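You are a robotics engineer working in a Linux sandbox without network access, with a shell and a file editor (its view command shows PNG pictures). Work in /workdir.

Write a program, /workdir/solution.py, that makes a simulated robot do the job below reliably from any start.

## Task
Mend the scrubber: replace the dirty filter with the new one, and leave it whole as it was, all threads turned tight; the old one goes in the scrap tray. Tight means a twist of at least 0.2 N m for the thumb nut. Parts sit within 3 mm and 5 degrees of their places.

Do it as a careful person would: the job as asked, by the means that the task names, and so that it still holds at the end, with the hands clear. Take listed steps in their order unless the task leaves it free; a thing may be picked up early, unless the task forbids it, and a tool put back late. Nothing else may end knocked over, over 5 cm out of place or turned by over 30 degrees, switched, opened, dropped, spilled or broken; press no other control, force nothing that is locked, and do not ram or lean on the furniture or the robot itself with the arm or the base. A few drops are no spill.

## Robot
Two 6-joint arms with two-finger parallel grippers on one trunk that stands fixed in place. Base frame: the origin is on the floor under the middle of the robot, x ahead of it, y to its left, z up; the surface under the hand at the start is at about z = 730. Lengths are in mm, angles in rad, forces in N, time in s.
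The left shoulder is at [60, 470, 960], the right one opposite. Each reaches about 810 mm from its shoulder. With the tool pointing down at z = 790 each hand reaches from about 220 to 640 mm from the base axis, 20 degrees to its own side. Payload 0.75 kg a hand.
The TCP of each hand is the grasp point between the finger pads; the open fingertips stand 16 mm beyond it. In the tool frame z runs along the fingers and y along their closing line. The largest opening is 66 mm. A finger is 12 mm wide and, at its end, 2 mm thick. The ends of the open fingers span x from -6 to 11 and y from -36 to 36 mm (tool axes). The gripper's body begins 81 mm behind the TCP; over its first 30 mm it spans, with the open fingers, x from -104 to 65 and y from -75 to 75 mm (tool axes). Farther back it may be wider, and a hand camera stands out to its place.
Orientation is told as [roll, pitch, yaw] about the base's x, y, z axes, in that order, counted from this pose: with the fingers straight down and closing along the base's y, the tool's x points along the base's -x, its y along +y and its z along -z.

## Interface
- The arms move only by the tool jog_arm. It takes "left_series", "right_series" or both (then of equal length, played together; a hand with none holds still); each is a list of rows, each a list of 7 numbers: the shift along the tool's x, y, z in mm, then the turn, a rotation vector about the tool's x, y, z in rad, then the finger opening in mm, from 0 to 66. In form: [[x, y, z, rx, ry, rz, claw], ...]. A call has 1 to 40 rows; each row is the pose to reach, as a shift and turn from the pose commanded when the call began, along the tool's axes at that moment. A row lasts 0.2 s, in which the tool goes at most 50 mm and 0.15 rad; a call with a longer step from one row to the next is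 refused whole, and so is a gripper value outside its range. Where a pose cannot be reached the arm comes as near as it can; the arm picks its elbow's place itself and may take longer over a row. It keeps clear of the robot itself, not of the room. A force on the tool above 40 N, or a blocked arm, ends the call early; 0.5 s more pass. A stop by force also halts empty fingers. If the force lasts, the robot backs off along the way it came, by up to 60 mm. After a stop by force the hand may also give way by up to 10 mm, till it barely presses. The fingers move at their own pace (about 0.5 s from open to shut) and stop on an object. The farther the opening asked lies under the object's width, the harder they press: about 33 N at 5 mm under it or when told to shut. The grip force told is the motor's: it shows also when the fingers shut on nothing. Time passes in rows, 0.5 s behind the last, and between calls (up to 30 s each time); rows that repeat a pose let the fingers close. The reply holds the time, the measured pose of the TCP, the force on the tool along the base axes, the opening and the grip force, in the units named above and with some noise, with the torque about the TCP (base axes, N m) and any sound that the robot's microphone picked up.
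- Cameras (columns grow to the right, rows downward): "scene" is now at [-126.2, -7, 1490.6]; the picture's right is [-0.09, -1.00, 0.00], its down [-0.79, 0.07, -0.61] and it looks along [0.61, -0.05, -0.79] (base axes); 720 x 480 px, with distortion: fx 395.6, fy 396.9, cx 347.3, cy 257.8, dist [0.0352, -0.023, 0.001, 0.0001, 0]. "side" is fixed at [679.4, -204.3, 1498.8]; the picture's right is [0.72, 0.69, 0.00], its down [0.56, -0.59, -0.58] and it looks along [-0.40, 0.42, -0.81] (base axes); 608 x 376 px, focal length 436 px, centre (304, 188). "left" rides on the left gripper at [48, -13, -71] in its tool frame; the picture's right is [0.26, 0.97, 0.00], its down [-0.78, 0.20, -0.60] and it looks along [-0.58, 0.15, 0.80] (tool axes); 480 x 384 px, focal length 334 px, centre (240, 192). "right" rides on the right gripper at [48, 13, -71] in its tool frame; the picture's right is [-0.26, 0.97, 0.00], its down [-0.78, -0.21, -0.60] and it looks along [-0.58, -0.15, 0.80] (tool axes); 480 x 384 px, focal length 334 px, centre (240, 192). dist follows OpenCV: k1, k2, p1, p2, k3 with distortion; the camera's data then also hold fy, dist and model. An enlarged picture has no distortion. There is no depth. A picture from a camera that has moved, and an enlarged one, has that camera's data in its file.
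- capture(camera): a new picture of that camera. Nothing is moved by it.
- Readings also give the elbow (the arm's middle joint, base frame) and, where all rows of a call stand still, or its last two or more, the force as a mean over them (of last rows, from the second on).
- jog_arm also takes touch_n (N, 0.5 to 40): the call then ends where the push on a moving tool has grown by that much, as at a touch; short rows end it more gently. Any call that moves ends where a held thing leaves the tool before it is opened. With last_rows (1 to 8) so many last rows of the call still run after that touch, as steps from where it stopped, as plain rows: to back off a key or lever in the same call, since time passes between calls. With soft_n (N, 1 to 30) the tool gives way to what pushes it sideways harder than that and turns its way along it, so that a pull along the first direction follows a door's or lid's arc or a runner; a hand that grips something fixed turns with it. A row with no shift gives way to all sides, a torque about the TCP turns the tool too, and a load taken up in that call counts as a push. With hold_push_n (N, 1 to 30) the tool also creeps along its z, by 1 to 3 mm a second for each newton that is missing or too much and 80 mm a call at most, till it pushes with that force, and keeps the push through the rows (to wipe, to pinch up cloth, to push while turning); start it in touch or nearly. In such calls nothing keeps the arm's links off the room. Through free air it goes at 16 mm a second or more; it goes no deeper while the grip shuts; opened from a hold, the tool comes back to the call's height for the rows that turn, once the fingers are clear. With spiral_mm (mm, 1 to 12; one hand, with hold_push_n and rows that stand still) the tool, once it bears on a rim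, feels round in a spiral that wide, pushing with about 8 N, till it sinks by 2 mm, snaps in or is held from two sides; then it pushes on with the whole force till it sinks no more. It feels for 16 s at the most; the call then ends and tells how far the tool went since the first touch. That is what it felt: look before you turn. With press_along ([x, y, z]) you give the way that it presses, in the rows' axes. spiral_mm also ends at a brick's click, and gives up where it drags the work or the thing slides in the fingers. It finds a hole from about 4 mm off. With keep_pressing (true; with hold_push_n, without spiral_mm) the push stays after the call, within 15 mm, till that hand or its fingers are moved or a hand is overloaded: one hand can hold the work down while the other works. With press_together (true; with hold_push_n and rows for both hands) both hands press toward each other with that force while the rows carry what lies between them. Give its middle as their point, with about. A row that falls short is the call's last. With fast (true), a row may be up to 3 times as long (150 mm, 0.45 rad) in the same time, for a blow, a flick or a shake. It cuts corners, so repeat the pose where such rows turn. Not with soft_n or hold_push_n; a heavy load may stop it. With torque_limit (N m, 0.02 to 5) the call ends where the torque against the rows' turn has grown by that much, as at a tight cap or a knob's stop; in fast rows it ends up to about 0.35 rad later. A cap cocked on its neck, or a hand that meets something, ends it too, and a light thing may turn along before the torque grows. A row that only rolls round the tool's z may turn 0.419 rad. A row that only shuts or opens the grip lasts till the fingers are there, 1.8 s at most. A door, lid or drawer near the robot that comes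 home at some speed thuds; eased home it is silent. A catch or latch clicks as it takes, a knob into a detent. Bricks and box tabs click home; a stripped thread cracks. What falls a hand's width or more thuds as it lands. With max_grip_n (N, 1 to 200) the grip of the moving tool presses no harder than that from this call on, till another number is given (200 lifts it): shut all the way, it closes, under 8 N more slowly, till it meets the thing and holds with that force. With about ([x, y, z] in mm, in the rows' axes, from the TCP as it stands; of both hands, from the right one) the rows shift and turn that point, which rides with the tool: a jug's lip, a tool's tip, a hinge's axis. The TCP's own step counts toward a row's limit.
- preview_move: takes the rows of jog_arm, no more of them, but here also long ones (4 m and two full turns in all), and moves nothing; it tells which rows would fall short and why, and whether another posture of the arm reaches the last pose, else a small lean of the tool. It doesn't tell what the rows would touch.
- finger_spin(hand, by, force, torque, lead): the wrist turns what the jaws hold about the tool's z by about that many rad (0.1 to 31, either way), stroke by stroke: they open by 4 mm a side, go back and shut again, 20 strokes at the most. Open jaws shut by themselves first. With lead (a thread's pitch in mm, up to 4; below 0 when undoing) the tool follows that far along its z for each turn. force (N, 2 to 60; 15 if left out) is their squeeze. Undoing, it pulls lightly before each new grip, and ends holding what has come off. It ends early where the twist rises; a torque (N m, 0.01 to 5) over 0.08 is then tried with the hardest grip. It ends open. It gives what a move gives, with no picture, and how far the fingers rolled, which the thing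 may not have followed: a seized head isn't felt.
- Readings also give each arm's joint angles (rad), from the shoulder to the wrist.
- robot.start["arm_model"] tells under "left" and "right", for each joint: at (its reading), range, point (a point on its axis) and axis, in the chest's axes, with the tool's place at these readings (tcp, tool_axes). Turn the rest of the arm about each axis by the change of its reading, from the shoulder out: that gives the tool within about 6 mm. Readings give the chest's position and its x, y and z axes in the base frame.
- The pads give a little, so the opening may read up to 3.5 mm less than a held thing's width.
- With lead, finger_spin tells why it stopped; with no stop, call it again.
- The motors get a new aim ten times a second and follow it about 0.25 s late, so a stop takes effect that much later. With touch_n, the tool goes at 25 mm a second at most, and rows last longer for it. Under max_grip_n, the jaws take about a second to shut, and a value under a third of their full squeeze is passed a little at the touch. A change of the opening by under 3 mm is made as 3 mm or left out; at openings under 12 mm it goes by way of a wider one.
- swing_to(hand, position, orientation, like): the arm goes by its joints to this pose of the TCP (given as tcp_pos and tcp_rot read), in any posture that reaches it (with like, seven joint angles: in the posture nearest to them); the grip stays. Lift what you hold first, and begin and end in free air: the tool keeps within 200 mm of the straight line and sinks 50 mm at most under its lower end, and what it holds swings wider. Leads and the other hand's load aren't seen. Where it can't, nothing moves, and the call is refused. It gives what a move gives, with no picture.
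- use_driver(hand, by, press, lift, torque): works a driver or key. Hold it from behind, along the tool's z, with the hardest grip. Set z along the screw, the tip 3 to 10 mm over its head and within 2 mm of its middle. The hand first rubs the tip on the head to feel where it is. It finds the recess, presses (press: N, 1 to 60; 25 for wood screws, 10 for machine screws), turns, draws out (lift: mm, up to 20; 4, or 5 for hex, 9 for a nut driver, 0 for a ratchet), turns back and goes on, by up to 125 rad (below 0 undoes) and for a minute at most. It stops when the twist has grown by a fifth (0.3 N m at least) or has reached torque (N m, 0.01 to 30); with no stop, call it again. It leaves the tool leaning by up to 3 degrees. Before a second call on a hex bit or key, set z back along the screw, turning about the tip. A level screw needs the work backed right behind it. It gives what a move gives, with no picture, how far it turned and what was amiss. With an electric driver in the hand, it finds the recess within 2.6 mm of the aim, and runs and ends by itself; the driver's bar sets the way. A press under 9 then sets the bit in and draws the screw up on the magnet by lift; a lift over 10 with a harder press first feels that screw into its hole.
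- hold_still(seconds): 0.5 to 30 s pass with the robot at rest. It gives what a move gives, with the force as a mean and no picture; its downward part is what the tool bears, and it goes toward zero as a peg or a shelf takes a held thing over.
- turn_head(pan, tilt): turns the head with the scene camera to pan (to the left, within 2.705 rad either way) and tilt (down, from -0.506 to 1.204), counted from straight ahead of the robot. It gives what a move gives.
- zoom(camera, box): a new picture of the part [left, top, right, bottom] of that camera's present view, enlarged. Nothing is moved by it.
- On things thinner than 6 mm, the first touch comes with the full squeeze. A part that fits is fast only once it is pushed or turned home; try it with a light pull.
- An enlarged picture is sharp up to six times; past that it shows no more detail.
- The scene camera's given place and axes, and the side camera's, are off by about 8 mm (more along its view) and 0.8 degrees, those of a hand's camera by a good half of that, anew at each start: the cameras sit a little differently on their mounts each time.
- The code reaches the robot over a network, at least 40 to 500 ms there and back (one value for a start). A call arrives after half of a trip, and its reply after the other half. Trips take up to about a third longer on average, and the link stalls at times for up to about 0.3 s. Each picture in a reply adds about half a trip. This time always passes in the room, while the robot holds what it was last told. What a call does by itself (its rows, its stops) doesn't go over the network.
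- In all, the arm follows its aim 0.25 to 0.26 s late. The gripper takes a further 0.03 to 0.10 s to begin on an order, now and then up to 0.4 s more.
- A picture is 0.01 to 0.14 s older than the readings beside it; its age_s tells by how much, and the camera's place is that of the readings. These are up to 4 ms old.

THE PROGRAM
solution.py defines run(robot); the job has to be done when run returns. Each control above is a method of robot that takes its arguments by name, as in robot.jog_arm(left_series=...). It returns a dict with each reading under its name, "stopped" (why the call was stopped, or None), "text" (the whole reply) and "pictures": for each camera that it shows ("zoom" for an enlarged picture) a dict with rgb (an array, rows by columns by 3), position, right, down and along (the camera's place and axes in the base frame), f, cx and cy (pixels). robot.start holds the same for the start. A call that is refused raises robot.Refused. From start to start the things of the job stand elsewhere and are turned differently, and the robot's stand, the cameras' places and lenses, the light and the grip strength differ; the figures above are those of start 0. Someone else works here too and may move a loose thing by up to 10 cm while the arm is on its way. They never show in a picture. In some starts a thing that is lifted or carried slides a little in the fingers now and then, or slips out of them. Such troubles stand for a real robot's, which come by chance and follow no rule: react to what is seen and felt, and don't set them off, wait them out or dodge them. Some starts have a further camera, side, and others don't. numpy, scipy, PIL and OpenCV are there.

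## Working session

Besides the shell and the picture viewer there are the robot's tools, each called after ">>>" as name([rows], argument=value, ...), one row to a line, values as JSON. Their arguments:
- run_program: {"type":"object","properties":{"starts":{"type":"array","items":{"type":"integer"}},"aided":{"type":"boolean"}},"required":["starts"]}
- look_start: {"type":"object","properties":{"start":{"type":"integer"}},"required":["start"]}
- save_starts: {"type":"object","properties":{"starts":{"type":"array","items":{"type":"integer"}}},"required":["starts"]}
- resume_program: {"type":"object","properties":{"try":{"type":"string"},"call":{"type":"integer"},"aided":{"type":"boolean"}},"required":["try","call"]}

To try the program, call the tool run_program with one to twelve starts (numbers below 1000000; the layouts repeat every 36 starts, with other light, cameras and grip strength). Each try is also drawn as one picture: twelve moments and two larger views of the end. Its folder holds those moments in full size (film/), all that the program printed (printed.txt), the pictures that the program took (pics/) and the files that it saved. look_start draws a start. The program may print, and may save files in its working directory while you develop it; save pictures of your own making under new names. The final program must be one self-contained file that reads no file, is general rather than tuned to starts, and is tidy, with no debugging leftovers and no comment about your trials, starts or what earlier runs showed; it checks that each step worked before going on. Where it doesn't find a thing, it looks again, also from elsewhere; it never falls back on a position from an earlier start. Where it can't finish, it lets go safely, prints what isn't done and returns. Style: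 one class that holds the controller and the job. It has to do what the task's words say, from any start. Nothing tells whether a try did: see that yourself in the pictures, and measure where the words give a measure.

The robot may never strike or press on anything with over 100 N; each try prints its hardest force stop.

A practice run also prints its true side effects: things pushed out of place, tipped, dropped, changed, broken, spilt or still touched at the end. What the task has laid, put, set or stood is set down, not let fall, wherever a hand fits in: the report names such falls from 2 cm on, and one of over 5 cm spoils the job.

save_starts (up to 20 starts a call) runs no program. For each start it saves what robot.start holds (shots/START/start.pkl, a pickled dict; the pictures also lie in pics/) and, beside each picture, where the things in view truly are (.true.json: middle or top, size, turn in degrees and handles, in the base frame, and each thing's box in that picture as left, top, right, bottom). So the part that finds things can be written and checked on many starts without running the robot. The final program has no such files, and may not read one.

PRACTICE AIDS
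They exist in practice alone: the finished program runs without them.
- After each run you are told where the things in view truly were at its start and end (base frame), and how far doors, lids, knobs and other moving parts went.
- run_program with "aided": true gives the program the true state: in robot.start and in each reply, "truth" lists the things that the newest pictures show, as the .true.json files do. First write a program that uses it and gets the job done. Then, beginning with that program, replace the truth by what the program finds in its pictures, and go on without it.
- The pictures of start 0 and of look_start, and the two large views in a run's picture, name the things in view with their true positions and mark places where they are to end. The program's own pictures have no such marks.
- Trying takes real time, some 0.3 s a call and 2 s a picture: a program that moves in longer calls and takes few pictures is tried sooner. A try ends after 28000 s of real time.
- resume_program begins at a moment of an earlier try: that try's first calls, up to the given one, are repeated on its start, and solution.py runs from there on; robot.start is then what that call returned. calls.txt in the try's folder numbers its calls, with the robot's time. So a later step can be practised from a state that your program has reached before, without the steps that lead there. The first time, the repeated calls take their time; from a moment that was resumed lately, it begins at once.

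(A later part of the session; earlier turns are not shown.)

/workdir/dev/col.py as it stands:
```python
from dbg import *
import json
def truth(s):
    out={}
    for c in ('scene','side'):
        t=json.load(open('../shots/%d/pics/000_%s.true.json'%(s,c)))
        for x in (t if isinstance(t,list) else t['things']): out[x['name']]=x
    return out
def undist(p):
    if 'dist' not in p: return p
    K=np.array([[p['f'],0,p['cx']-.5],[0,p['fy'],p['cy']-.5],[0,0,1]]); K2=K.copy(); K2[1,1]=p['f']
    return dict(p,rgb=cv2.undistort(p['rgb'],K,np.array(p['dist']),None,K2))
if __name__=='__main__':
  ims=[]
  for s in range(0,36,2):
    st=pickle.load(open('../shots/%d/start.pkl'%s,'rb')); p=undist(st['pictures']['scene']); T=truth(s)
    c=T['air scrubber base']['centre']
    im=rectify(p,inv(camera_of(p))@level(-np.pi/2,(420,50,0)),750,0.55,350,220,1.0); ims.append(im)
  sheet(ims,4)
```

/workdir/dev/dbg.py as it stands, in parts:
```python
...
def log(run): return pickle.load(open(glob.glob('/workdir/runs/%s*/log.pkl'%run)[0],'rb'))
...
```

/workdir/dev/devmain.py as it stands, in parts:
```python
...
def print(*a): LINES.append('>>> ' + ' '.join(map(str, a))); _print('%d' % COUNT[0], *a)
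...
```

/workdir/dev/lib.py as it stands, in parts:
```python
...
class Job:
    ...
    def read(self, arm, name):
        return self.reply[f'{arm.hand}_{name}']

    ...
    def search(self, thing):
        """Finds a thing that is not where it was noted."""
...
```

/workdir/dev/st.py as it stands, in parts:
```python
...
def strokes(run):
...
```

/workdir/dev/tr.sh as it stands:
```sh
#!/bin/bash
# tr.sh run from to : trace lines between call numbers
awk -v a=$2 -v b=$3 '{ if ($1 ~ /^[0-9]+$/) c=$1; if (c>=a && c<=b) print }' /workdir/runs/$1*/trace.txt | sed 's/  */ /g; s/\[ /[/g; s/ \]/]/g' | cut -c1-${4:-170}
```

```bash
cd /workdir/dev; ls -lt *.py | head -20; cat p1.py; grep -l "finger_spin\|swing_to" *.py old/* v*/*.py; grep -c "finger_spin\|swing_to" ../runs/*/calls.txt | grep -v ":0"
```

```text
-rw-r--r-- 1 agent agent 76176 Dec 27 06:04 lib.py
-rw-r--r-- 1 agent agent  6423 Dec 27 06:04 devmain.py
-rw-r--r-- 1 agent agent  3059 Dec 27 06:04 cat.py
-rw-r--r-- 1 agent agent 25901 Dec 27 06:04 job.py
-rw-r--r-- 1 agent agent 17179 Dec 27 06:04 eye.py
-rw-r--r-- 1 agent agent 13540 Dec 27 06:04 see.py
-rw-r--r-- 1 agent agent    84 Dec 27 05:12 r.py
-rw-r--r-- 1 agent agent 16497 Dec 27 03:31 ctl.py
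-rw-r--r-- 1 agent agent  1701 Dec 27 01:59 p1.py
-rw-r--r-- 1 agent agent   769 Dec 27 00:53 t10.py
-rw-r--r-- 1 agent agent  1090 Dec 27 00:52 t8.py
-rw-r--r-- 1 agent agent  1217 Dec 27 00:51 zs.py
-rw-r--r-- 1 agent agent  1262 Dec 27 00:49 creep.py
-rw-r--r-- 1 agent agent   754 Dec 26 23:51 t9.py
-rw-r--r-- 1 agent agent  1519 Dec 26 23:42 ecc.py
-rw-r--r-- 1 agent agent  1463 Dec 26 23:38 st.py
-rw-r--r-- 1 agent agent  2032 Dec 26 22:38 t5.py
-rw-r--r-- 1 agent agent    45 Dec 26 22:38 m.py
-rw-r--r-- 1 agent agent  1142 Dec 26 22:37 t7.py
-rw-r--r-- 1 agent agent   531 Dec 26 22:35 tw.py
RESUME, FIRST, LAST, CAP = None, 0, 11, 1750
def run(robot):
    j = Job(robot); a = j.left
    j.note_scrubber(np.r_[np.zeros(24), 430, 35, 739, -np.pi / 2])
    j.rest(j.right)
    q = j.posture(a, hanging(-0.9, (436, -5, 900))); j.move(a, j.tool(a, q))
    _print('bend', a.q[2] - a.straight)
    def series(tag, make, n=10, **o):
        out = []
        for i in range(n):
            rows = make(1 if i % 2 == 0 else -1)
            if isinstance(rows, dict): r = j.call(rows.pop('name'), **rows)
            else: r = j.call('jog_arm', left_series=rows, **o)
            out.append((*np.round(a.q[[0, 1, 2]] * 1e3), r['left_tcp_pos'][2]))
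            if r['stopped']: _print(r['stopped'][:100])
        out = np.array(out)
        _print(tag, 'J1 sd %.1f' % out[:, 0].std(), 'J2', (out[:, 1] - out[0, 1]).astype(int), 'elbow', out[:, 2].astype(int), 'z sd %.1f' % out[:, 3].std())
    roll = lambda k, s=0.4, n=5, hold=0, g=40: [[0, 0, 0, 0, 0, k * s * min(i + 1, n), g] for i in range(n + hold)]
    series('roll', roll)
    series('roll+4 still', lambda k: roll(k, hold=4))
    series('tiny roll', lambda k: roll(k, 0.01, 1))
    series('grip only', lambda k: [[0, 0, 0, 0, 0, 0, 40 + 10 * k]])
    series('there and back', lambda k: roll(k) + roll(k)[-2::-1] + [[0, 0, 0, 0, 0, 0, 40]])
    series('slow roll', lambda k: roll(k, 0.1, 20))
    series('z 0.05', lambda k: [[0, 0, 0.05 * k, 0, 0, 0, 40]])
    series('z 2', lambda k: [[0, 0, 2 * k, 0, 0, 0, 40]])
    series('fast roll', roll, fast=True)
    series('torque roll', roll, torque_limit=2)
    series('about roll', roll, about=[0, 0, 10])
    series('spin', lambda k: dict(name='finger_spin', hand='left', by=2.0 * k, force=5), 6)
e10.py
e4.py
p1.py
../runs/007_start3/calls.txt:1
../runs/008_start3/calls.txt:4
../runs/016_start100/calls.txt:2
../runs/018_start100/calls.txt:19
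../runs/023_start113/calls.txt:6
```

```bash
cd /workdir/dev; ./tr.sh 030_start150 600 718 190 | grep -v "^[0-9]* t[0-9]* sight left True"
```

```text
600 t889 roll J7 2.448 gap 24.6 33.1 F [2.7, -3.1, 10.5] M 0.24 [428.7 72. 844.4]
601 t890 TRUE nut 430,71,829,112,0
601 t890 roll J7 2.387 gap 24.6 33.0 F [3.4, -3.8, 12.8] M 0.25 [428.6 71.9 844.]
602 t891 roll J7 2.330 gap 24.6 33.4 F [-1.9, 2.8, 4.4] M 0.24 [428.3 71.9 844.]
603 t892 roll J7 2.274 gap 24.4 33.7 F [0.2, -0.9, 7.0] M 0.35 [428.5 72. 843.9]
604 t894 TRUE nut 430,71,829,110,0
604 t894 roll J7 2.212 gap 24.6 32.6 F [2.1, -2.8, 9.0] M 0.27 [428.4 71.4 843.8]
604 t894 wrench 0.287
608 t898 lift 2 -1.4
610 t899 rise -0.38 exp 0.00 #159 0.54 [-0.1 -0.4 -0.4 -0.1 -0.1 0.]
611 t903 ===== 10 tighten the right nut
611 t903 plan right nut left 0 [1.1 0. 21.8] [336.4 63.5 739.] y-45 t0.0
613 t909 look left right nut True #160 0.79 [-0.8 -0.5 -3. -0.3 0.2 -0.] [334.6 64.3 738.2] y-45 t0.0
615 t913 settle 2 True [-0.4 0.7 2.6 0.6 0.1 0.]
616 t913 look left right nut True #161 0.56 [0.7 0.8 -1.3 -0.3 0.1 -0.] [335. 64.7 738.5] y-45 t0.0
617 t915 move [336.8 64.3 762.3] [-1.1 -0.4 -0.9 0.2 0. 0.1] [-1.4, 3.2, 1.3]
620 t919 settle 3 True [-0.4 0.1 -0.8 -0. 0.1 -0.1]
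621 t920 roll J7 0.232 gap 24.6 32.9 F [1.5, 0.3, 4.5] M 0.01 [336.4 63. 761.1]
622 t921 TRUE nut 335,65,759,-25,0
622 t921 move [334.4 64.3 774.3] [2. -1.3 1.7 -0.5 -0.3 0.1] [1.2, -1.1, -3.0]
623 t921 hold right nut True #162 0.50 [1.2 -0. -2.1 -0.2 -0.6 0.] [-1.1 0.1 -2.8 -0.2 -0.3 0.1]
624 t926 STOP row 15 (left hand): the held thing left the tool
624 t926 SOUND thud
624 t926 TRUE nut 365,5,745,-21,180
>>> Trying again: the right nut slipped out of the hand.
626 t928 ===== 10 tighten the right nut
628 t931 spots right nut 0.04 [436.1 7.8 823.1] y90 t0.0
630 t932 look left right nut True #166 0.30 [-9.5 3.4 -1.8 0.1 -0.4 -0.] [432.6 7.5 827.3] y-90 t0.0
632 t936 look left right nut True #167 0.32 [7.4 0.9 0.6 0.1 0.3 0.] [433.5 0.1 827.9] y-90 t0.0
635 t947 settle 1 True [0.8 -2.3 1. 2.5 2. 0.1]
637 t947 rise None exp 6.00 #174 0.21 [1.3 -0.4 3.3 0.1 0. 0.]
>>> Trying again: the right nut is not on its stud.
639 t956 move [426.6 2.2 903.7] [0.6 -0.5 -1. 0.9 0.8 0.1] [7.8, -10.6, 0.4]
641 t961 ===== 10 tighten the right nut
643 t964 spots right nut 0.06 [435.2 10.5 823.5] y-90 t0.0
645 t965 look left right nut False #178 0.23 [-9.9 3.4 -1.1 0.1 -0.3 0.] [428.1 -0.9 829.5] y-90 t0.0
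647 t967 look left right nut False #179 0.24 [2. 0.3 0.7 0.1 -0.2 0.] [435.2 10.5 823.5] y-90 t0.0
649 t968 look left right nut False #180 0.47 [-35.6 4. -28.8 -7.6 11. 0.] [428.1 -0.9 829.5] y-90 t0.0
651 t970 look left right nut False #181 0.48 [-20.9 -1.7 -17.6 -1.1 -8.3 0.] [435.2 10.5 823.5] y-90 t0.0
654 t974 spots right nut 0.44 [360. 6.5 739.5] y-90 t0.0
656 t980 look left right nut True #183 0.65 [1.8 4.4 -5.6 0.2 -0.2 -0.] [364.4 4.7 733.9] y-90 t0.0
658 t984 look left right nut True #184 0.68 [-0.3 -0.5 -0.7 -0.1 0. 0.] [363.9 4.9 733.2] y-90 t0.0
658 t984 plan right nut left 0 [1.1 0. 21.8] [363.9 4.9 733.2] y-0 t0.0
660 t986 look left right nut True #185 0.58 [-0.2 0. 0.9 0. 0.5 0.] [363.7 5. 734.1] y-0 t0.0
661 t988 settle 1 True [-0.1 -0.6 0.4 -0.1 -0. -0.2]
662 t988 look left right nut True #186 0.43 [0.2 0.4 1.4 -0. 0.3 -0.] [362.8 5. 738.2] y-0 t0.0
663 t991 move [364.9 5.2 760.] [-1. -0.2 1. -0. -0. 0.2] [-0.4, -0.2, 2.1]
664 t992 settle 1 True [0.5 0.5 0.2 -0.1 0. -0.4]
665 t993 roll J7 1.033 gap 24.6 33.2 F [2.2, -2.9, 9.0] M 0.04 [363.3 4.4 759.5]
666 t994 TRUE nut 365,4,758,-21,179
666 t994 move [362.6 5.3 771.7] [0.7 -0.9 2.8 -0.1 0.1 0.] [3.4, -6.0, -3.3]
667 t994 hold right nut True #187 0.35 [0.9 -0.5 -2.3 0. 1.4 -0.] [0.4 0.1 -1.9 0. 1.2 -0.5]
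668 t1000 STOP row 22 (left hand): the held thing left the tool
668 t1000 TRUE nut 420,1,835,79,152
>>> Trying again: the right nut slipped out of the hand.
670 t1006 ===== 10 tighten the right nut
672 t1008 spots right nut 0.09 [415.7 8.9 823.2] y89 t0.0; 0.08 [437.1 10.3 823.6] y89 t0.0
674 t1010 look left right nut True #192 0.44 [-0.1 -8.4 -6.8 0.2 -0.1 0.] [419.7 -0.2 822.5] y-91 t0.0
676 t1012 look left right nut True #193 0.44 [-2.1 -2.1 0.5 0.3 -0.1 -0.] [417.6 2. 823.] y-91 t0.0
676 t1012 plan right nut left 0 [1.1 0. 21.8] [417.6 2. 823.] y-46 t0.0
678 t1015 look left right nut False #194 0.41 [-23.6 29.1 5. 0.8 0.1 -0.] [417.6 2. 823.] y-46 t0.0
>>> Trying again: the right nut is no longer where it was.
680 t1017 ===== 10 tighten the right nut
682 t1020 spots right nut 0.09 [416.2 8.2 823.7] y-90 t0.0; 0.07 [437.4 9.8 823.4] y-90 t0.0
684 t1022 look left right nut True #199 0.37 [0.1 -8.6 -5.2 0.3 0.1 0.] [419.6 -0.6 824.2] y-90 t0.0
686 t1025 look left right nut True #200 0.40 [-1.9 -2.4 -1.7 -0.4 0. 0.] [417.2 1.3 822.5] y-90 t0.0
686 t1025 plan right nut left 0 [1.1 0. 21.8] [417.2 1.3 822.5] y-45 t0.0
688 t1028 look left right nut False #201 0.42 [-18.8 26.8 3.8 0.3 -0.4 -0.] [417.2 1.3 822.5] y-45 t0.0
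>>> Trying again: the right nut is no longer where it was.
690 t1030 ===== 10 tighten the right nut
692 t1032 spots right nut 0.08 [416.5 8.1 823.4] y-90 t0.0; 0.06 [437.1 11.8 823.6] y-90 t0.0
694 t1034 look left right nut True #206 0.39 [-0.2 -8.7 -4.8 0.2 0.2 -0.] [419.5 0.1 824.6] y-90 t0.0
696 t1037 look left right nut True #207 0.43 [-2.2 0.5 -1.4 0.1 0. -0.] [420.1 2.4 823.3] y-90 t0.0
696 t1037 plan right nut left 0 [1.1 0. 21.8] [420.1 2.4 823.3] y-45 t0.0
698 t1040 look left right nut True #208 0.42 [-3.9 -1.6 7.6 0.7 -0.7 0.] [416.2 3.9 830.9] y-45 t0.0
699 t1042 settle 1 True [0.2 -1.4 -0.1 0.2 0.4 0.1]
700 t1042 look left right nut True #209 0.41 [0.1 0.2 0.6 0.1 -0.6 0.] [416.4 4. 831.5] y-45 t0.0
701 t1046 move [417.9 2.7 853.7] [-0.8 0.5 0.5 0.3 0.3 0.1] [-3.0, 3.6, 0.8]
702 t1047 TRUE nut 418,-1,834,78,155
702 t1047 roll J7 0.160 gap 19.3 33.4 F [-6.8, 8.7, 0.4] M -0.01 [417.6 2.6 853.7]
>>> Trying again: the fingers did not close on the right nut.
703 t1050 TRUE nut 419,0,875,78,152
703 t1050 move [417.7 3.5 894.3] [-0. -0.9 -0.6 1.1 0.9 -0.3] [-1.8, 0.9, -1.9]
704 t1052 TRUE nut 419,0,835,78,153
705 t1052 ===== 10 tighten the right nut
705 t1052 plan right nut left 0 [1.1 0. 21.8] [416.4 4. 831.5] y-45 t0.0
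707 t1055 look left right nut False #212 0.45 [-18.6 23.4 -1.1 -0.5 -0.2 0.] [416.4 4. 831.5] y-45 t0.0
>>> Trying again: the right nut is no longer where it was.
709 t1056 ===== 10 tighten the right nut
711 t1059 spots right nut 0.09 [415. 6.6 823.7] y-90 t0.0; 0.08 [436.2 8.9 823.3] y-90 t0.0
713 t1061 look left right nut True #217 0.38 [1. -10.2 -6.1 0.3 -0.3 0.] [418.3 -1.2 823.4] y-90 t0.0
715 t1064 look left right nut True #218 0.41 [-1.9 1. -0.3 0. -0.1 0.] [419.3 0.7 823.1] y-90 t0.0
715 t1064 plan right nut left 0 [1.1 0. 21.8] [419.3 0.7 823.1] y-45 t0.0
717 t1067 look left right nut False #219 0.52 [-17.7 30.7 -4.2 -0.4 0.3 0.] [419.3 0.7 823.1] y-45 t0.0
>>> Trying again: the right nut is no longer where it was.
>>> Stopped because it went wrong too often. Not done: tighten the right nut; check the work.
>>> t 1071.2 cpu 65
```

```bash
cd /workdir/dev; cat ../runs/023_start113/printed.txt; ./tr.sh 030_start152 360 386 190; cat creep.py zs.py
```

```text
bend 0.3589004569381471
roll J1 sd 0.4 J2 [ 0 11 10 12 12 10 12 12 12 13] elbow [541 536 530 545 538 529 534 532 522 539] z sd 2.5
roll+4 still J1 sd 0.4 J2 [0 0 0 2 0 1 3 3 3 3] elbow [538 538 538 532 522 532 531 534 535 522] z sd 1.7
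tiny roll J1 sd 0.0 J2 [0 1 1 1 1 1 1 1 2 1] elbow [520 520 522 522 532 531 531 530 529 527] z sd 1.6
grip only J1 sd 0.0 J2 [0 1 0 0 0 0 1 1 1 1] elbow [526 536 527 527 527 526 525 525 532 529] z sd 1.0
there and back J1 sd 0.3 J2 [ 0 -1 -1  0  0 -1 -1  0 -1 -1] elbow [519 511 520 540 530 531 536 529 529 516] z sd 2.7
slow roll J1 sd 0.5 J2 [ 0 -2 -2  0  0 -1 -1  0 -1 -2] elbow [520 531 525 534 518 536 534 533 517 520] z sd 2.2
z 0.05 J1 sd 0.0 J2 [0 1 0 0 0 0 0 0 1 1] elbow [520 521 522 522 522 522 524 524 524 524] z sd 0.5
z 2 J1 sd 0.4 J2 [0 0 0 0 0 0 1 0 1 1] elbow [531 531 531 531 525 524 524 523 522 524] z sd 0.9
fast roll J1 sd 0.3 J2 [ 0 -1  0  0  0 -1  0  0  0  0] elbow [536 520 527 529 531 543 532 523 524 531] z sd 2.0
torque roll J1 sd 0.5 J2 [ 0 -1  0 -1 -1  0 -1 -1  0  0] elbow [536 524 543 532 522 528 529 515 524 527] z sd 2.4
about roll J1 sd 0.5 J2 [ 0  0 -1  0 -1  0  0  0  0  0] elbow [522 534 522 529 530 526 524 536 538 546] z sd 2.4
the jaws are shut, and hold nothing
the jaws are shut, and hold nothing
the jaws are shut, and hold nothing
the jaws are shut, and hold nothing
the jaws are shut, and hold nothing
the jaws are shut, and hold nothing
spin J1 sd 0.0 J2 [0 0 0 0 0 1] elbow [527 525 524 523 522 521] z sd 0.3
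360 t579 look right new filter True #106 0.84 [0.2 -0.9 0.5 -0.3 0. -0.2] [470.4 -113.3 740.7] y108 t0.0
361 t582 settle 1 True [-0.8 -0.8 -0.1 0.2 -0. -0.]
362 t582 look right new filter True #107 0.82 [-0.1 -0.1 -0.3 -0.3 0. 0.] [470.5 -113.4 740.5] y108 t0.0
363 t584 move [469.6 -110.7 763.8] [0. 0.2 -0. -0.1 -0.3 0.3] [-1.7, -1.2, 2.1]
364 t586 roll J7 -1.126 gap 52.8 33.1 F [-4.0, -3.1, 3.6] M 0.02 [469.7 -110.8 763.3]
365 t588 TRUE new 470,-113,760,108,0
365 t588 move [468.5 -111.2 775.3] [1.2 0.4 3. 0.1 -0.1 -0.1] [0.5, 0.4, -3.5]
366 t588 hold new filter True #108 0.84 [0.2 0.1 0.4 -0.2 -0.1 -0.1] [0.5 -0.1 -0.1 -0.5 0.1 0.3]
367 t588 spots scrap tray 0.20 [398.4 200.5 737.6] y0 t0.0
367 t588 place new filter [258.9 140. 738.6] y-0 t0.0
368 t598 TRUE new 258,138,780,0,12
369 t598 hold new filter True #110 0.82 [0.1 0. -0. -0. -0. -0.] [0.5 -0.1 -0.1 -0.5 0.1 0.3]
370 t602 TRUE new 262,141,754,1,13
370 t602 move press [265.2 137.6 766.7] [-3.9 2.3 -11.6 -13.1 4.5 -0.1] [-1.5, -3.3, 18.2]
371 t604 TRUE new 263,144,754,1,14
371 t604 move press [266.1 140.1 766.8] [-4.7 -0.3 -17.7 -14.3 4.7 0.1] [0.7, -1.7, 21.1]
372 t606 TRUE new 261,138,794,1,12
373 t606 spots scrap tray 
374 t612 TRUE new 261,138,835,1,12
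374 t612 move [262.6 135.4 847.3] [1. -0.3 -0.1 -0.7 0.4 -0.1] [2.0, 4.9, -3.4]
375 t612 spots scrap tray 
375 t612 place new filter [258.9 140. 738.6] y-0 t0.0
376 t616 TRUE new 257,140,786,1,12
377 t616 hold new filter True #111 0.83 [-0.9 0. 0.2 -0. 5. -0.] [-0.4 -0.1 0.1 -0.5 5.1 0.3]
378 t618 TRUE new 259,140,779,1,11
378 t618 settle 1 True [-0.2 2.3 -0.4 -10.3 3.1 -0.9]
379 t621 TRUE new 258,141,753,2,12
379 t621 move press [260.5 137.6 766.1] [-0.2 2.3 -11.1 -11.3 3.4 -1.1] [2.9, 6.9, 8.6]
380 t623 move press [260.6 137.6 766.] [-0.3 2.3 -16.9 -11.5 3.4 -1.] [2.3, 8.9, 10.7]
381 t624 TRUE new 258,138,761,2,11
382 t625 TRUE new 258,141,748,1,0
384 t627 look right new filter True #112 0.58 [-3.6 1.5 -10.8 0.1 1.3 -0.] [256.2 142.8 740.6] y1 t10.5
>>> Stopped because there is no room for the new filter. Not done: fit the new filter; fit the cartridge; fit the fan; tighten the left nut; tighten the right nut; check the work.
>>> t 633.9 cpu 48
from ecc import *
def series(run):
    j=job(run); arm=j.left; L=[l for l in log(run) if l[0]!='fit']
    cmd=None; prev=None
    for i,(n,a,r) in enumerate(L,1):
        if 'left_tcp_pos' not in r: continue
        q=qof(j,r)
        if cmd is None: cmd=j.forward(arm,arm.at)[0]; aim=q.copy()
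        if n=='jog_arm' and 'left_series' in a:
            row=np.array(a['left_series'][-1]); rows=np.array(a['left_series'])
            if r.get('stopped'): cmd=j.forward(arm,q)[0]; aim=q.copy(); prev=(q,r['time']); yield i,'stop',q,aim,None,None,rows,r; continue
            cmd=cmd@frame(turn(row[3:6]),row[:3]); aim=q.copy()
            for _ in range(6):
                p,s=j.forward(arm,aim); aim=aim+np.linalg.solve(s,misfit(cmd,p))
            still=abs(rows[:,:5]).max()<1e-6
            if prev: yield i,'still' if still else 'move',q,aim,prev[0],r['time']-prev[1],rows,r
        prev=(q,r['time'])
if __name__=='__main__':
    for run in sys.argv[1:2]:
        for i,k,q,aim,q0,dt,rows,r in series(run):
            if int(sys.argv[2])<=i<=int(sys.argv[3]) and q0 is not None:
                print(i,k,len(rows),'gap',rows[-1][6],'dt %.1f'%dt,'lead',np.round((aim-q)*1e3).astype(int),'dq',np.round((q-q0)*1e3).astype(int)[:5],'z',r['left_tcp_pos'][2])
import re,glob,sys,numpy as np
rows=[]
for d in sorted(glob.glob('/workdir/runs/%s*'%sys.argv[1])):
    z0=739; step=0; last=None; rise=0; setz=None
    for l in open(d+'/trace.txt'):
        m=re.search(r'===== (\d+)',l)
        if m: step=int(m[1])
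        m=re.search(r'sight left True.* s\d+ \[\s*(\S+)\s+(\S+)\s+(\S+)\s*\]',l)
        if m: z0=float(m[3])
        m=re.search(r'rise \S+ exp (\S+)',l)
        if m: rise=float(m[1]); last=None
        m=re.search(r'settle \d+ \w+ \[\s*(\S+)\s+(\S+)\s+(\S+)',l)
        if m: setz=float(m[3]); last='settle'
        m=re.search(r'roll J7 (\S+) gap (\S+) (\S+) .*\[\s*(\S+)\s+(\S+)\s+(\S+)\s*\]',l)
        if m and step in(1,2,9,10) and float(m[3])<20:
            tip=float(m[6])-16.3-z0-84-rise
            if last=='settle': rows.append([step,rise,6.3-setz,tip,np.nan,float(m[2])]); last='grip'
            elif last=='grip': rows[-1][4]=tip
R=np.array(rows); np.set_printoptions(precision=1,suppress=True)
for s in (1,2,9,10):
    r=R[R[:,0]==s]; print(s,len(r),'settled',np.percentile(r[:,2],[0,5,50,95,100]),'grip',np.percentile(r[:,3],[0,5,50,95,100]),'end',np.nanpercentile(r[:,4],[0,5,50,95,100]),'end over fan',np.nanpercentile(r[:,4]+r[:,1],[0,5,50]))
```

```bash
cd /workdir/dev; cat t5.py; ls ../runs/030_start152/pics | grep zoom.png; grep "place\|plan " ../runs/030_start152/trace.txt; python - <<'E'
import json,glob
for f in glob.glob('/workdir/shots/0/pics/*scene*.true.json')+glob.glob('/workdir/start0/pics/*.true.json'):
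    d=json.load(open(f)); 
    for t in (d if isinstance(d,list) else d.get('things',d)):
        if 'board' in str(t) or 'tray' in str(t): print(t)
    break
E
```

```text
from col import *
import time, lib
lib.camera_mount=lambda p,told,g: told
def ps(p,S): q=inv(S)@p; return '(%4.0f %4.0f %4.0f)'%(q[0,3],q[1,3],np.degrees(yaw_of(q)))
import sys
for s in (range(36) if len(sys.argv)<2 else map(int,sys.argv[1:])):
    st=pickle.load(open('../shots/%d/start.pkl'%s,'rb')); T=truth(s); t0=time.time()
    j=Job(SimpleNamespace(start=st)); c=T['air scrubber base']['centre']
    j.note_scrubber(np.r_[np.zeros(24),c[0],c[1],739,-np.pi/2]); S=j.scrubber.pose
    j.tray.pose=shift(c[0]+20,c[1]+165,739); f=T['filter']; j.new.pose=level(np.radians(f['yaw']),(*f['centre'][:2],739))
    out='%2d %d,%d new%s '%(s,c[0],c[1],ps(j.new.pose,S))
    def aside(arm,th,hold):
        arm.load,arm.held=th,inv(hold); th.pose=None
        th.pose=j.free_place(arm,[]); arm.load=None
        return ps(th.pose,S)+('!%.0f'%j.shortfall(arm,th.pose@hold) if j.shortfall(arm,th.pose@hold)>0 else '')
    def plan(th):
        arm,lean,hold=j.plan_grasp(th); g=th.pose@hold
        return arm,hold,'[%s %.2f %.0f r%.0f s%.0f]'%(arm.hand[0],lean,(hold@shift(3,0,TIP))[0,3]*(not th.round),j.room(apply(g,hand_points(j.opening(th))),th),j.shortfall(arm,g))
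    try:
        for n in j.nuts: n.stud=None; out+=aside(j.left,n,j.hold_for(n))
        for th in (j.fan,j.cartridge): j.layers.pop(); out+=aside(j.left,th,j.hold_for(th))
        j.layers.pop()
        for k in range(3):
            arm,hold,txt=plan(j.new); out+=txt; j.left.load=None
            arm.load,arm.held=j.new,inv(hold)
            if j.sits_well(arm): break
            out+=aside(arm,j.new,hold)
        arm.load=None; j.new.pose=None; j.layers=[j.new,j.cartridge,j.fan]
        for th in (j.cartridge,j.fan,*j.nuts):
            txt=plan(th)[2]; th.pose=None
            if not txt.startswith('[l 0.00 0 ') and not txt.startswith('[l 0.00 -0 '): out+=' '+th.name+txt
            if th is j.nuts[0]: th.stud=-36
    except RuntimeError as e: out+=' ERR '+str(e)
    print(out,'far%.0f'%j.shortfall(j.left,j.over_nut(36,0,0)),'%.0fs'%(time.time()-t0))
006_zoom.png
023_zoom.png
025_zoom.png
155_zoom.png
311_zoom.png
341_zoom.png
364_zoom.png
392_zoom.png
412_zoom.png
419_zoom.png
421_zoom.png
128 t209 place left nut [259.9  63.8 738.8] y-0 t0.0
272 t425 place right nut [295.6  85.9 739.1] y0 t0.0
300 t469 place fan [266.3 213.5 738.8] y0 t0.0
322 t506 place cartridge [266.4  -3.6 738.9] y-0 t0.0
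357 t570 plan new filter right 0 [ 3.   0.  22.3] [ 469.6 -113.8  740.3] y108 t0.0
367 t588 place new filter [258.9 140.  738.6] y-0 t0.0
375 t612 place new filter [258.9 140.  738.6] y-0 t0.0
{'name': 'air scrubber project board', 'centre': [445.0, 85.0, 737.0], 'size': [464.0, 570.0, 15.0], 'yaw': -90.0, 'tilt': 0, 'foot_top_z': [730.0, 745.0], 'box': [171, 191, 401, 361]}
{'name': 'scrap tray', 'centre': [400.0, 250.0, 751.0], 'size': [105.0, 140.0, 24.0], 'yaw': -90.0, 'tilt': 0, 'foot_top_z': [739.0, 763.0], 'box': [184, 252, 240, 310]}
```

View /workdir/runs/030_start152/film.png

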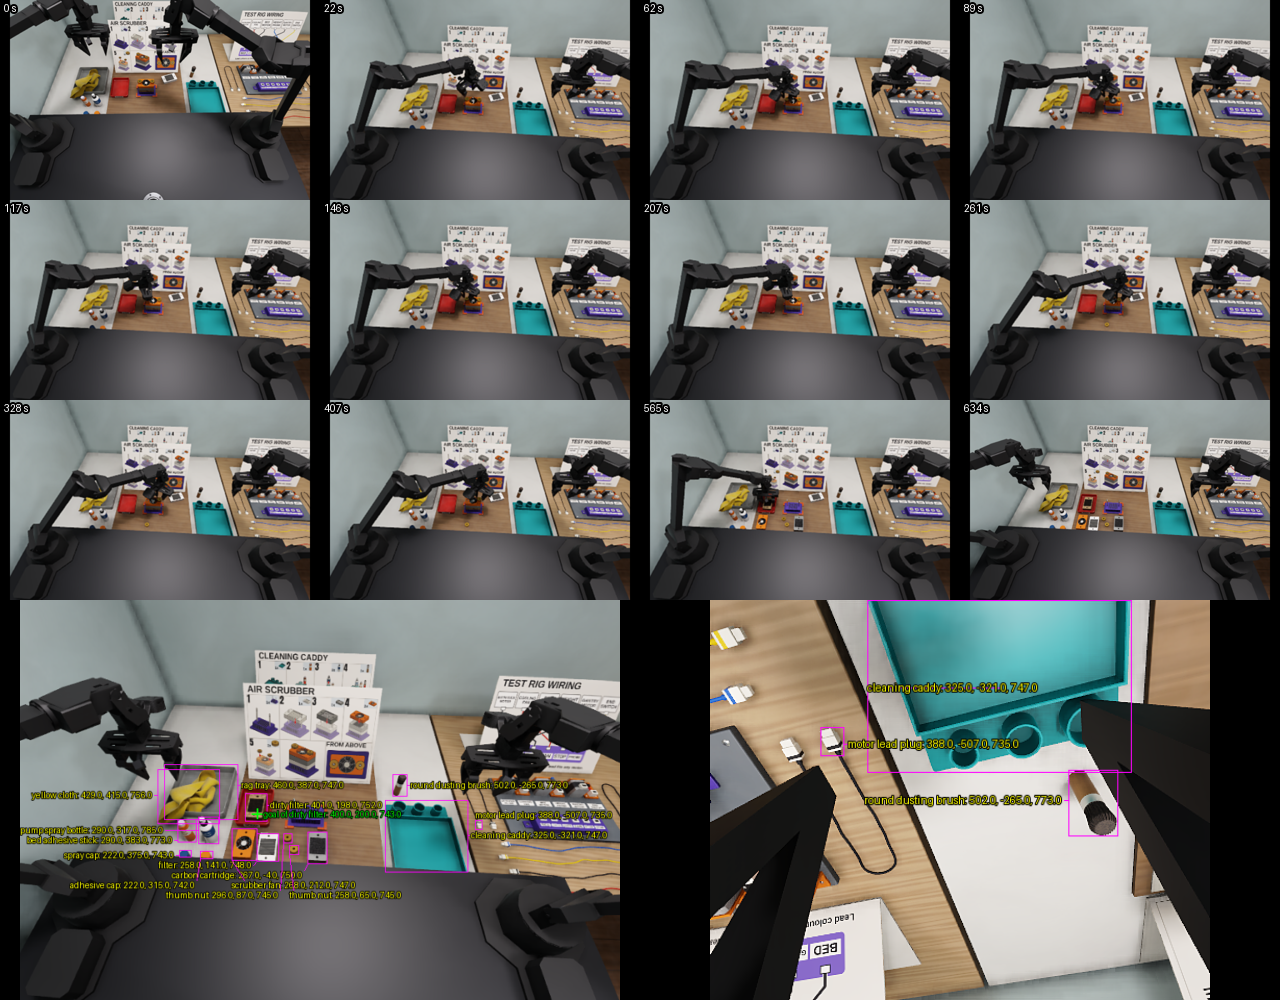

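```bash
cd /workdir/dev; for v in v2 v3 v4 v5 v6 v7; do echo "== $v $(ls -l --time-style=+%d_%H:%M $v/job.py | awk '{print $6}')"; python - <<E
import re
s=open('$v/job.py').read()
for name in ('grip_nut','stroke'):
    m=re.search(r'    def %s\(.*?(?=\n    def )'%name,s,re.S)
    if m: print(m[0])
E
done; ls -ld --time-style=+%d_%H:%M ../runs/* | awk '{print $6,$7}' | sed 's/..\/runs\///' | awk -F'[ _]' '{a[$3]=a[$3]" "$4; t[$3]=$1"_"$2} END{for(k in a) print k,t[k],a[k]}' | sort | sed 's/start//g'
```

```text
== v2 26_18:58
    def stroke(self, nut, to, **options):
        """Grips the nut and turns the last joint to this reading; tells whether it got there."""
        arm, start = self.left, self.left.q[5]
        done = self.roll(arm, to, 0, **options)
        if self.read(arm, 'finger_gap') < nut.width - 9:
            self.lose(nut)
        nut.rise = max(nut.rise + (arm.q[5] - start) * PITCH / (2 * np.pi), 0)
        return done

== v3 26_19:50
    def stroke(self, nut, to, **options):
        """Grips the nut and turns the last joint to this reading."""
        arm, start = self.left, self.left.q[5]
        self.roll(arm, to, 0, **options)
        if self.read(arm, 'finger_gap') < nut.width - 9:
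            self.lose(nut)
        nut.rise = max(nut.rise + (arm.q[5] - start) * PITCH / (2 * np.pi), 0)

== v4 26_22:38
    def grip_nut(self, nut, force):
        self.expect(abs(self.grip(self.left, 0, force) + 1 - nut.width) < 4, f'the fingers did not close on the {nut.name}')

    def stroke(self, nut, to, force, **options):
        """Grips the nut, bears on it so that the scrubber stays down, and turns the last joint to this reading."""
        arm, start = self.left, self.left.q[5]
        self.grip_nut(nut, force)
        self.bear(arm, 1.2)
        self.roll(arm, to, **options)
        nut.rise = max(nut.rise + (arm.q[5] - start) * PITCH / (2 * np.pi), 0)

== v5 26_23:47
    def grip_nut(self, nut, force, along=0.0):
        """Comes down round the nut, grips it and bears on it, so that the scrubber stays in its brackets."""
        arm = self.left
        self.bear(arm, 0.6)
        self.expect(self.settle(arm, self.over_nut(nut.stud, nut.rise, arm.q[5], along), 1.1, 2.5, 0.1),
                    f'the hand did not come round the {nut.name}')
        self.expect(abs(self.grip(arm, 0, force) + 0.5 - nut.width) < 3, f'the fingers did not close on the {nut.name}')
        self.bear(arm, 1.5)

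    def stroke(self, nut, to, force, along=0.0):
        """Grips the nut and turns the last joint to this reading."""
        arm, start = self.left, self.left.q[5]
        self.grip_nut(nut, force, along)
        self.roll(arm, to)
        nut.rise = max(nut.rise + (arm.q[5] - start) * PITCH / (2 * np.pi), 0)

== v6 27_00:48
    def grip_nut(self, nut, force, along):
        """Comes down round the nut and grips it above the fan, so far from the pads' edge that it can't be squeezed out."""
        arm = self.left
        for _ in range(5):
            self.bear(arm, 0.6)
            self.expect(self.settle(arm, self.over_nut(nut.stud, nut.rise + 0.8, arm.q[5], along), 1.1, 2.5, 0.1),
                        f'the hand did not come round the {nut.name}')
            self.expect(abs(self.grip(arm, 0, force) + 0.5 - nut.width) < 3, f'the fingers did not close on the {nut.name}')
            x, _, z = (inv(self.tool(arm)) @ self.on_stack(nut.stud, 6))[:3, 3]
            if abs(x - along) < 1.8 and z > TIP - 3.5:
                return
            self.grip(arm, self.opening(nut))
        raise InterruptedError(f'the {nut.name} does not come to the middle of the pads')

    def stroke(self, nut, to):
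        """Turns a loose nut with a light grip, which does not rock the scrubber; the hand keeps it from riding up."""
        self.grip_nut(nut, LIGHT, PADS / 2)
        self.bear(self.left, 1.0)
        self.twirl(nut, to)

== v7 27_01:56
    def grip_nut(self, nut, force, along):
        """Comes down round the nut and grips it above the fan, so far from the pads' edge that it can't be squeezed out."""
        arm = self.left
        for _ in range(6):
            self.bear(arm, 0.6)
            self.expect(self.settle(arm, self.over_nut(nut.stud, max(nut.rise - 1, 0.3), arm.q[5], along), 1.1, 2.5, 0.1),
                        f'the hand did not come round the {nut.name}')
            self.bear(arm, 0.5)
            closed = abs(self.grip(arm, 0, force) + 0.5 - nut.width) < 3
            x, _, height = (inv(self.tool(arm)) @ self.on_stack(nut.stud))[:3, 3] - (along, 0, TIP)
            if closed and (nut.rise == THREAD or abs(x) < 1.8 and 2 < height < nut.rise + 9.5):
                return
            self.expect(closed or height > nut.rise + 9.5, f'the fingers did not close on the {nut.name}')
            self.grip(arm, self.opening(nut))
        raise InterruptedError(f'the {nut.name} does not come to the middle of the pads')

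    def stroke(self, nut, rise):
        """Turns a loose nut toward this height, as far as the wrist goes, with a light grip that does not rock the scrubber."""
        self.grip_nut(nut, LIGHT, CENTRED)
        self.twirl(nut, np.clip(self.left.q[5] + (rise - nut.rise) * 2 * np.pi / PITCH, -STROKE, STROKE))

003 26_16:43  0
004 26_16:48  0
005 26_16:55  3
006 26_16:59  1 3
007 26_17:04  3
008 26_17:13  3
009 26_17:20  3
010 26_17:33  0
011 26_17:54  0
012 26_17:59  0
013 26_18:32  36 39 43 63
014 26_19:22  100 72 75 79
015 26_19:29  100
016 26_19:34  100
017 26_19:37  100
018 26_19:44  100
019 26_21:44  100 112 72 75 79
020 26_23:35  100 112 72 75 79 81 85 90
021 27_00:47  109 110 113 114 116 118 119 120 122 127 135 140
022 27_01:52  110 113 114 123 124 129 130 131 137 138 139 141
023 27_02:09  113
024 27_03:00  113
025 27_03:22  113
026 27_03:30  113
027 27_04:44  113
028 27_05:12  110
029 27_06:01  123
030 27_06:44  142 143 144 145 146 147 148 149 150 151 152 153
```

```bash
cd /workdir/dev; cat st.py ecc.py
```

```text
from dbg import *
import sys
def strokes(run):
    L=[l for l in log(run) if l[0]!='fit']; out=[]
    def nuts(r): return [t for t in r.get('truth',[]) if t['name']=='thumb nut']
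    def base(r): return [t for t in r.get('truth',[]) if t['name']=='scrubber fan']
    for i in range(1,len(L)):
        n,a,r=L[i]; p=L[i-1][2]
        if n!='jog_arm' or 'left_series' not in a or 'left_joint angles' not in p: continue
        rows=np.array(a['left_series'])
        if rows[-1][6]>0 or abs(rows[:,:5]).max()>1e-6 or abs(rows[-1][5])<0.5: continue
        d=r['left_joint angles'][6]-p['left_joint angles'][6]
        tcp=np.array(p['left_tcp_pos'])
        if not nuts(p) or not nuts(r): continue
        a0=min(nuts(p),key=lambda t:np.linalg.norm(t['centre']-tcp)); a1=min(nuts(r),key=lambda t:np.linalg.norm(t['centre']-tcp))
        miss=(np.degrees(d)-(a1['yaw']-a0['yaw'])+180)%360-180
        out.append((i+1,p['left_grasp_force'],np.degrees(d),miss,a0['centre'],a1['centre'],a0['tilt'],a1['tilt'],np.array(r['left_tcp_pos'])-tcp,p['left_wrist_force'][2],r['left_wrist_force'][2],r['left_moment'][2],bool(r.get('stopped'))))
    return out
if __name__=='__main__':
  for run in sys.argv[1:]:
    print(run)
    for s in strokes(run): print('%d g%.0f d%.0f miss%.0f z%d>%d dxy%d,%d tilt%d>%d hand%s Fz%.0f>%.0f M%.2f %s'%(s[0],s[1],s[2],s[3],s[4][2],s[5][2],s[5][0]-s[4][0],s[5][1]-s[4][1],s[6],s[7],np.round(s[8]).astype(int),s[9],s[10],s[11],'STOP'*s[12]))
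from dbg import *
import sys
from st import strokes
def job(run):
    f=sorted(glob.glob('/workdir/runs/%s*/ck_*.pkl'%run),key=lambda g:int(g.split('_')[-1][:-4]))[2]
    j=Job.__new__(Job); vars(j).update(pickle.load(open(f,'rb'))[1]); return j
def qof(j,r):
    arm=j.left; turned=Rotation.from_euler('xyz',r['left_tcp_rot']).as_matrix()
    return j.joints_for(arm,frame(turned,r['left_tcp_pos'])@hanging(0),np.array(r['left_joint angles'])[JOINTS],0.001)
def rows(run):
    j=job(run); L=[l for l in log(run) if l[0]!='fit']; F=[f for f in fits(run) if len(f['shape']['solids'])==1 and f['shape']['solids'][0][1]==12.5 and 'q' in f['pic']]
    for s in strokes(run):
        if s[1]>20: continue
        f=[f for f in F if f['call']<s[0]][-1]
        if s[0]-f['call']>12: continue
        nut=j.tool(j.left,f['pic']['q'])@j.mount(j.left)@f['fit']['pose']
        c=apply(nut,(0,0,7)); k=max(i for i in range(s[0]-1) if L[i][0]=='jog_arm' and L[i][1].get('left_series',[[0]*7])[-1][6]>0)
        e=[apply(inv(j.tool(j.left,qof(j,L[i][2]))),c) for i in (k,k+1,s[0]-2,s[0]-1)]
        yield s,e
if __name__=='__main__':
    A=[]
    for run in sys.argv[1:]:
        for s,e in rows(run):
            A.append(np.r_[e[0],e[1],e[2]])
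            if s[12] or abs(s[3])>12 or np.hypot(*e[2][:2])>2.3: print(run[-3:],s[0],'d%.0f miss%.0f z%d tilt%d'%(s[2],s[3],s[4][2],s[7]),*[np.round(v,1) for v in e],'STOP'*s[12])
    A=np.array(A); print(len(A),A.mean(0),A.std(0),(A[:,3:6]-A[:,:3]).std(0),(A[:,6:9]-A[:,3:6]).std(0))
```

```bash
cd /workdir/dev; cat > st2.py <<'E'
from st import *
import os
for run in sys.argv[1:]:
    S=[]
    for d in sorted(glob.glob('/workdir/runs/%s*'%run)):
        name=os.path.basename(d)
        L=log(name); first=[l[2] for l in L if l[0]!='fit' and l[2].get('truth')]
        base=[t for r in first for t in r['truth'] if t['name']=='scrubber fan'][0]['centre']
        for s in strokes(name):
            far=np.hypot(s[4][0]-60,s[4][1]-470)
            S.append((name[-3:],s,far))
    for hard in (0,1):
      for lo,hi in ((0,560),(560,700)):
        T=[(n,s) for n,s,far in S if (s[1]>20)==hard and lo<far<hi and abs(s[2])>100]
        if not T: continue
        dz=np.array([s[8][2] for n,s in T]); up=np.array([s[5][2]-s[4][2] for n,s in T])
        print(run,'hard' if hard else 'light',lo,len(T),'hand dz',np.percentile(dz,[0,5,50,95,100]),'lift>3',[(n,s[0],int(s[5][2]-s[4][2])) for n,s in T if s[5][2]-s[4][2]>3],'stops',[(n,s[0]) for n,s in T if s[12]],'miss>20',sum(abs(s[3])>20 for n,s in T))
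E
python st2.py 013 014 019 020 021 022 030; grep -n "self.stroke(" v3/job.py v4/job.py v5/job.py
```

```text
013 light 0 29 hand dz [-0.9  -0.68  1.    2.16  2.4 ] lift>3 [] stops [] miss>20 0
013 light 560 8 hand dz [-0.1  -0.1   1.1  10.12 11.  ] lift>3 [('t39', 85, 11), ('t43', 85, 7), ('t63', 83, 10)] stops [] miss>20 0
014 light 0 36 hand dz [-2.4  -0.88  0.2   0.9   1.3 ] lift>3 [] stops [] miss>20 0
014 light 560 9 hand dz [-10.8   -8.48  -1.1    5.34   6.7 ] lift>3 [('t75', 149, 9), ('t79', 96, 7)] stops [('t75', 149)] miss>20 1
019 light 0 81 hand dz [-2.4 -1.7 -0.5  0.4  0.6] lift>3 [] stops [] miss>20 0
019 light 560 45 hand dz [-8.2  -7.14 -2.7   0.04  0.3 ] lift>3 [('100', 268, 4)] stops [] miss>20 0
020 light 0 134 hand dz [-6.2  -4.13 -1.35  0.54  4.4 ] lift>3 [('100', 659, 4), ('112', 582, 4), ('t72', 668, 7), ('t75', 497, 6), ('t75', 658, 4), ('t79', 559, 4)] stops [('100', 659), ('112', 582), ('t72', 668), ('t75', 497), ('t75', 586), ('t75', 611), ('t75', 635), ('t75', 658), ('t79', 87), ('t79', 559), ('t85', 624)] miss>20 17
020 light 560 65 hand dz [-9.5  -7.34 -2.9   2.08  7.5 ] lift>3 [('t81', 185, 7), ('t90', 829, 4)] stops [('112', 762), ('t81', 185), ('t90', 815), ('t90', 829)] miss>20 5
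021 light 0 186 hand dz [-2.8 -1.2 -0.1  0.6  0.9] lift>3 [] stops [('110', 270)] miss>20 2
021 light 560 136 hand dz [-6.8  -4.6  -1.9   0.62  2.8 ] lift>3 [] stops [] miss>20 1
022 light 0 190 hand dz [-1.7 -0.9  0.2  1.   1.4] lift>3 [] stops [] miss>20 0
022 light 560 110 hand dz [-4.4  -2.81  0.    3.25  7.8 ] lift>3 [('129', 735, 6), ('130', 271, 5), ('137', 160, 4)] stops [('129', 735)] miss>20 3
030 light 0 196 hand dz [-1.1  -0.8   0.25  1.03  1.6 ] lift>3 [] stops [] miss>20 0
030 light 560 92 hand dz [-3.7  -2.6   0.05  2.65 11.9 ] lift>3 [('147', 243, 5), ('151', 219, 12), ('151', 887, 10)] stops [] miss>20 0
v3/job.py:283:                self.stroke(nut, 0.9 - STROKE, max_grip_n=200)
v3/job.py:285:            self.stroke(nut, STROKE, max_grip_n=LIGHT)
v3/job.py:336:            self.stroke(nut, -STROKE, max_grip_n=LIGHT, torque_limit=0.12)
v4/job.py:285:                self.stroke(nut, 0.9 - STROKE, 200)
v4/job.py:287:            self.stroke(nut, STROKE, LIGHT)
v4/job.py:339:            self.stroke(nut, -STROKE, LIGHT, torque_limit=0.12)
v5/job.py:285:                self.stroke(nut, 0.9 - STROKE, 200, PADS)
v5/job.py:287:            self.stroke(nut, STROKE, LIGHT)
v5/job.py:365:                self.stroke(nut, -STROKE, LIGHT)
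```

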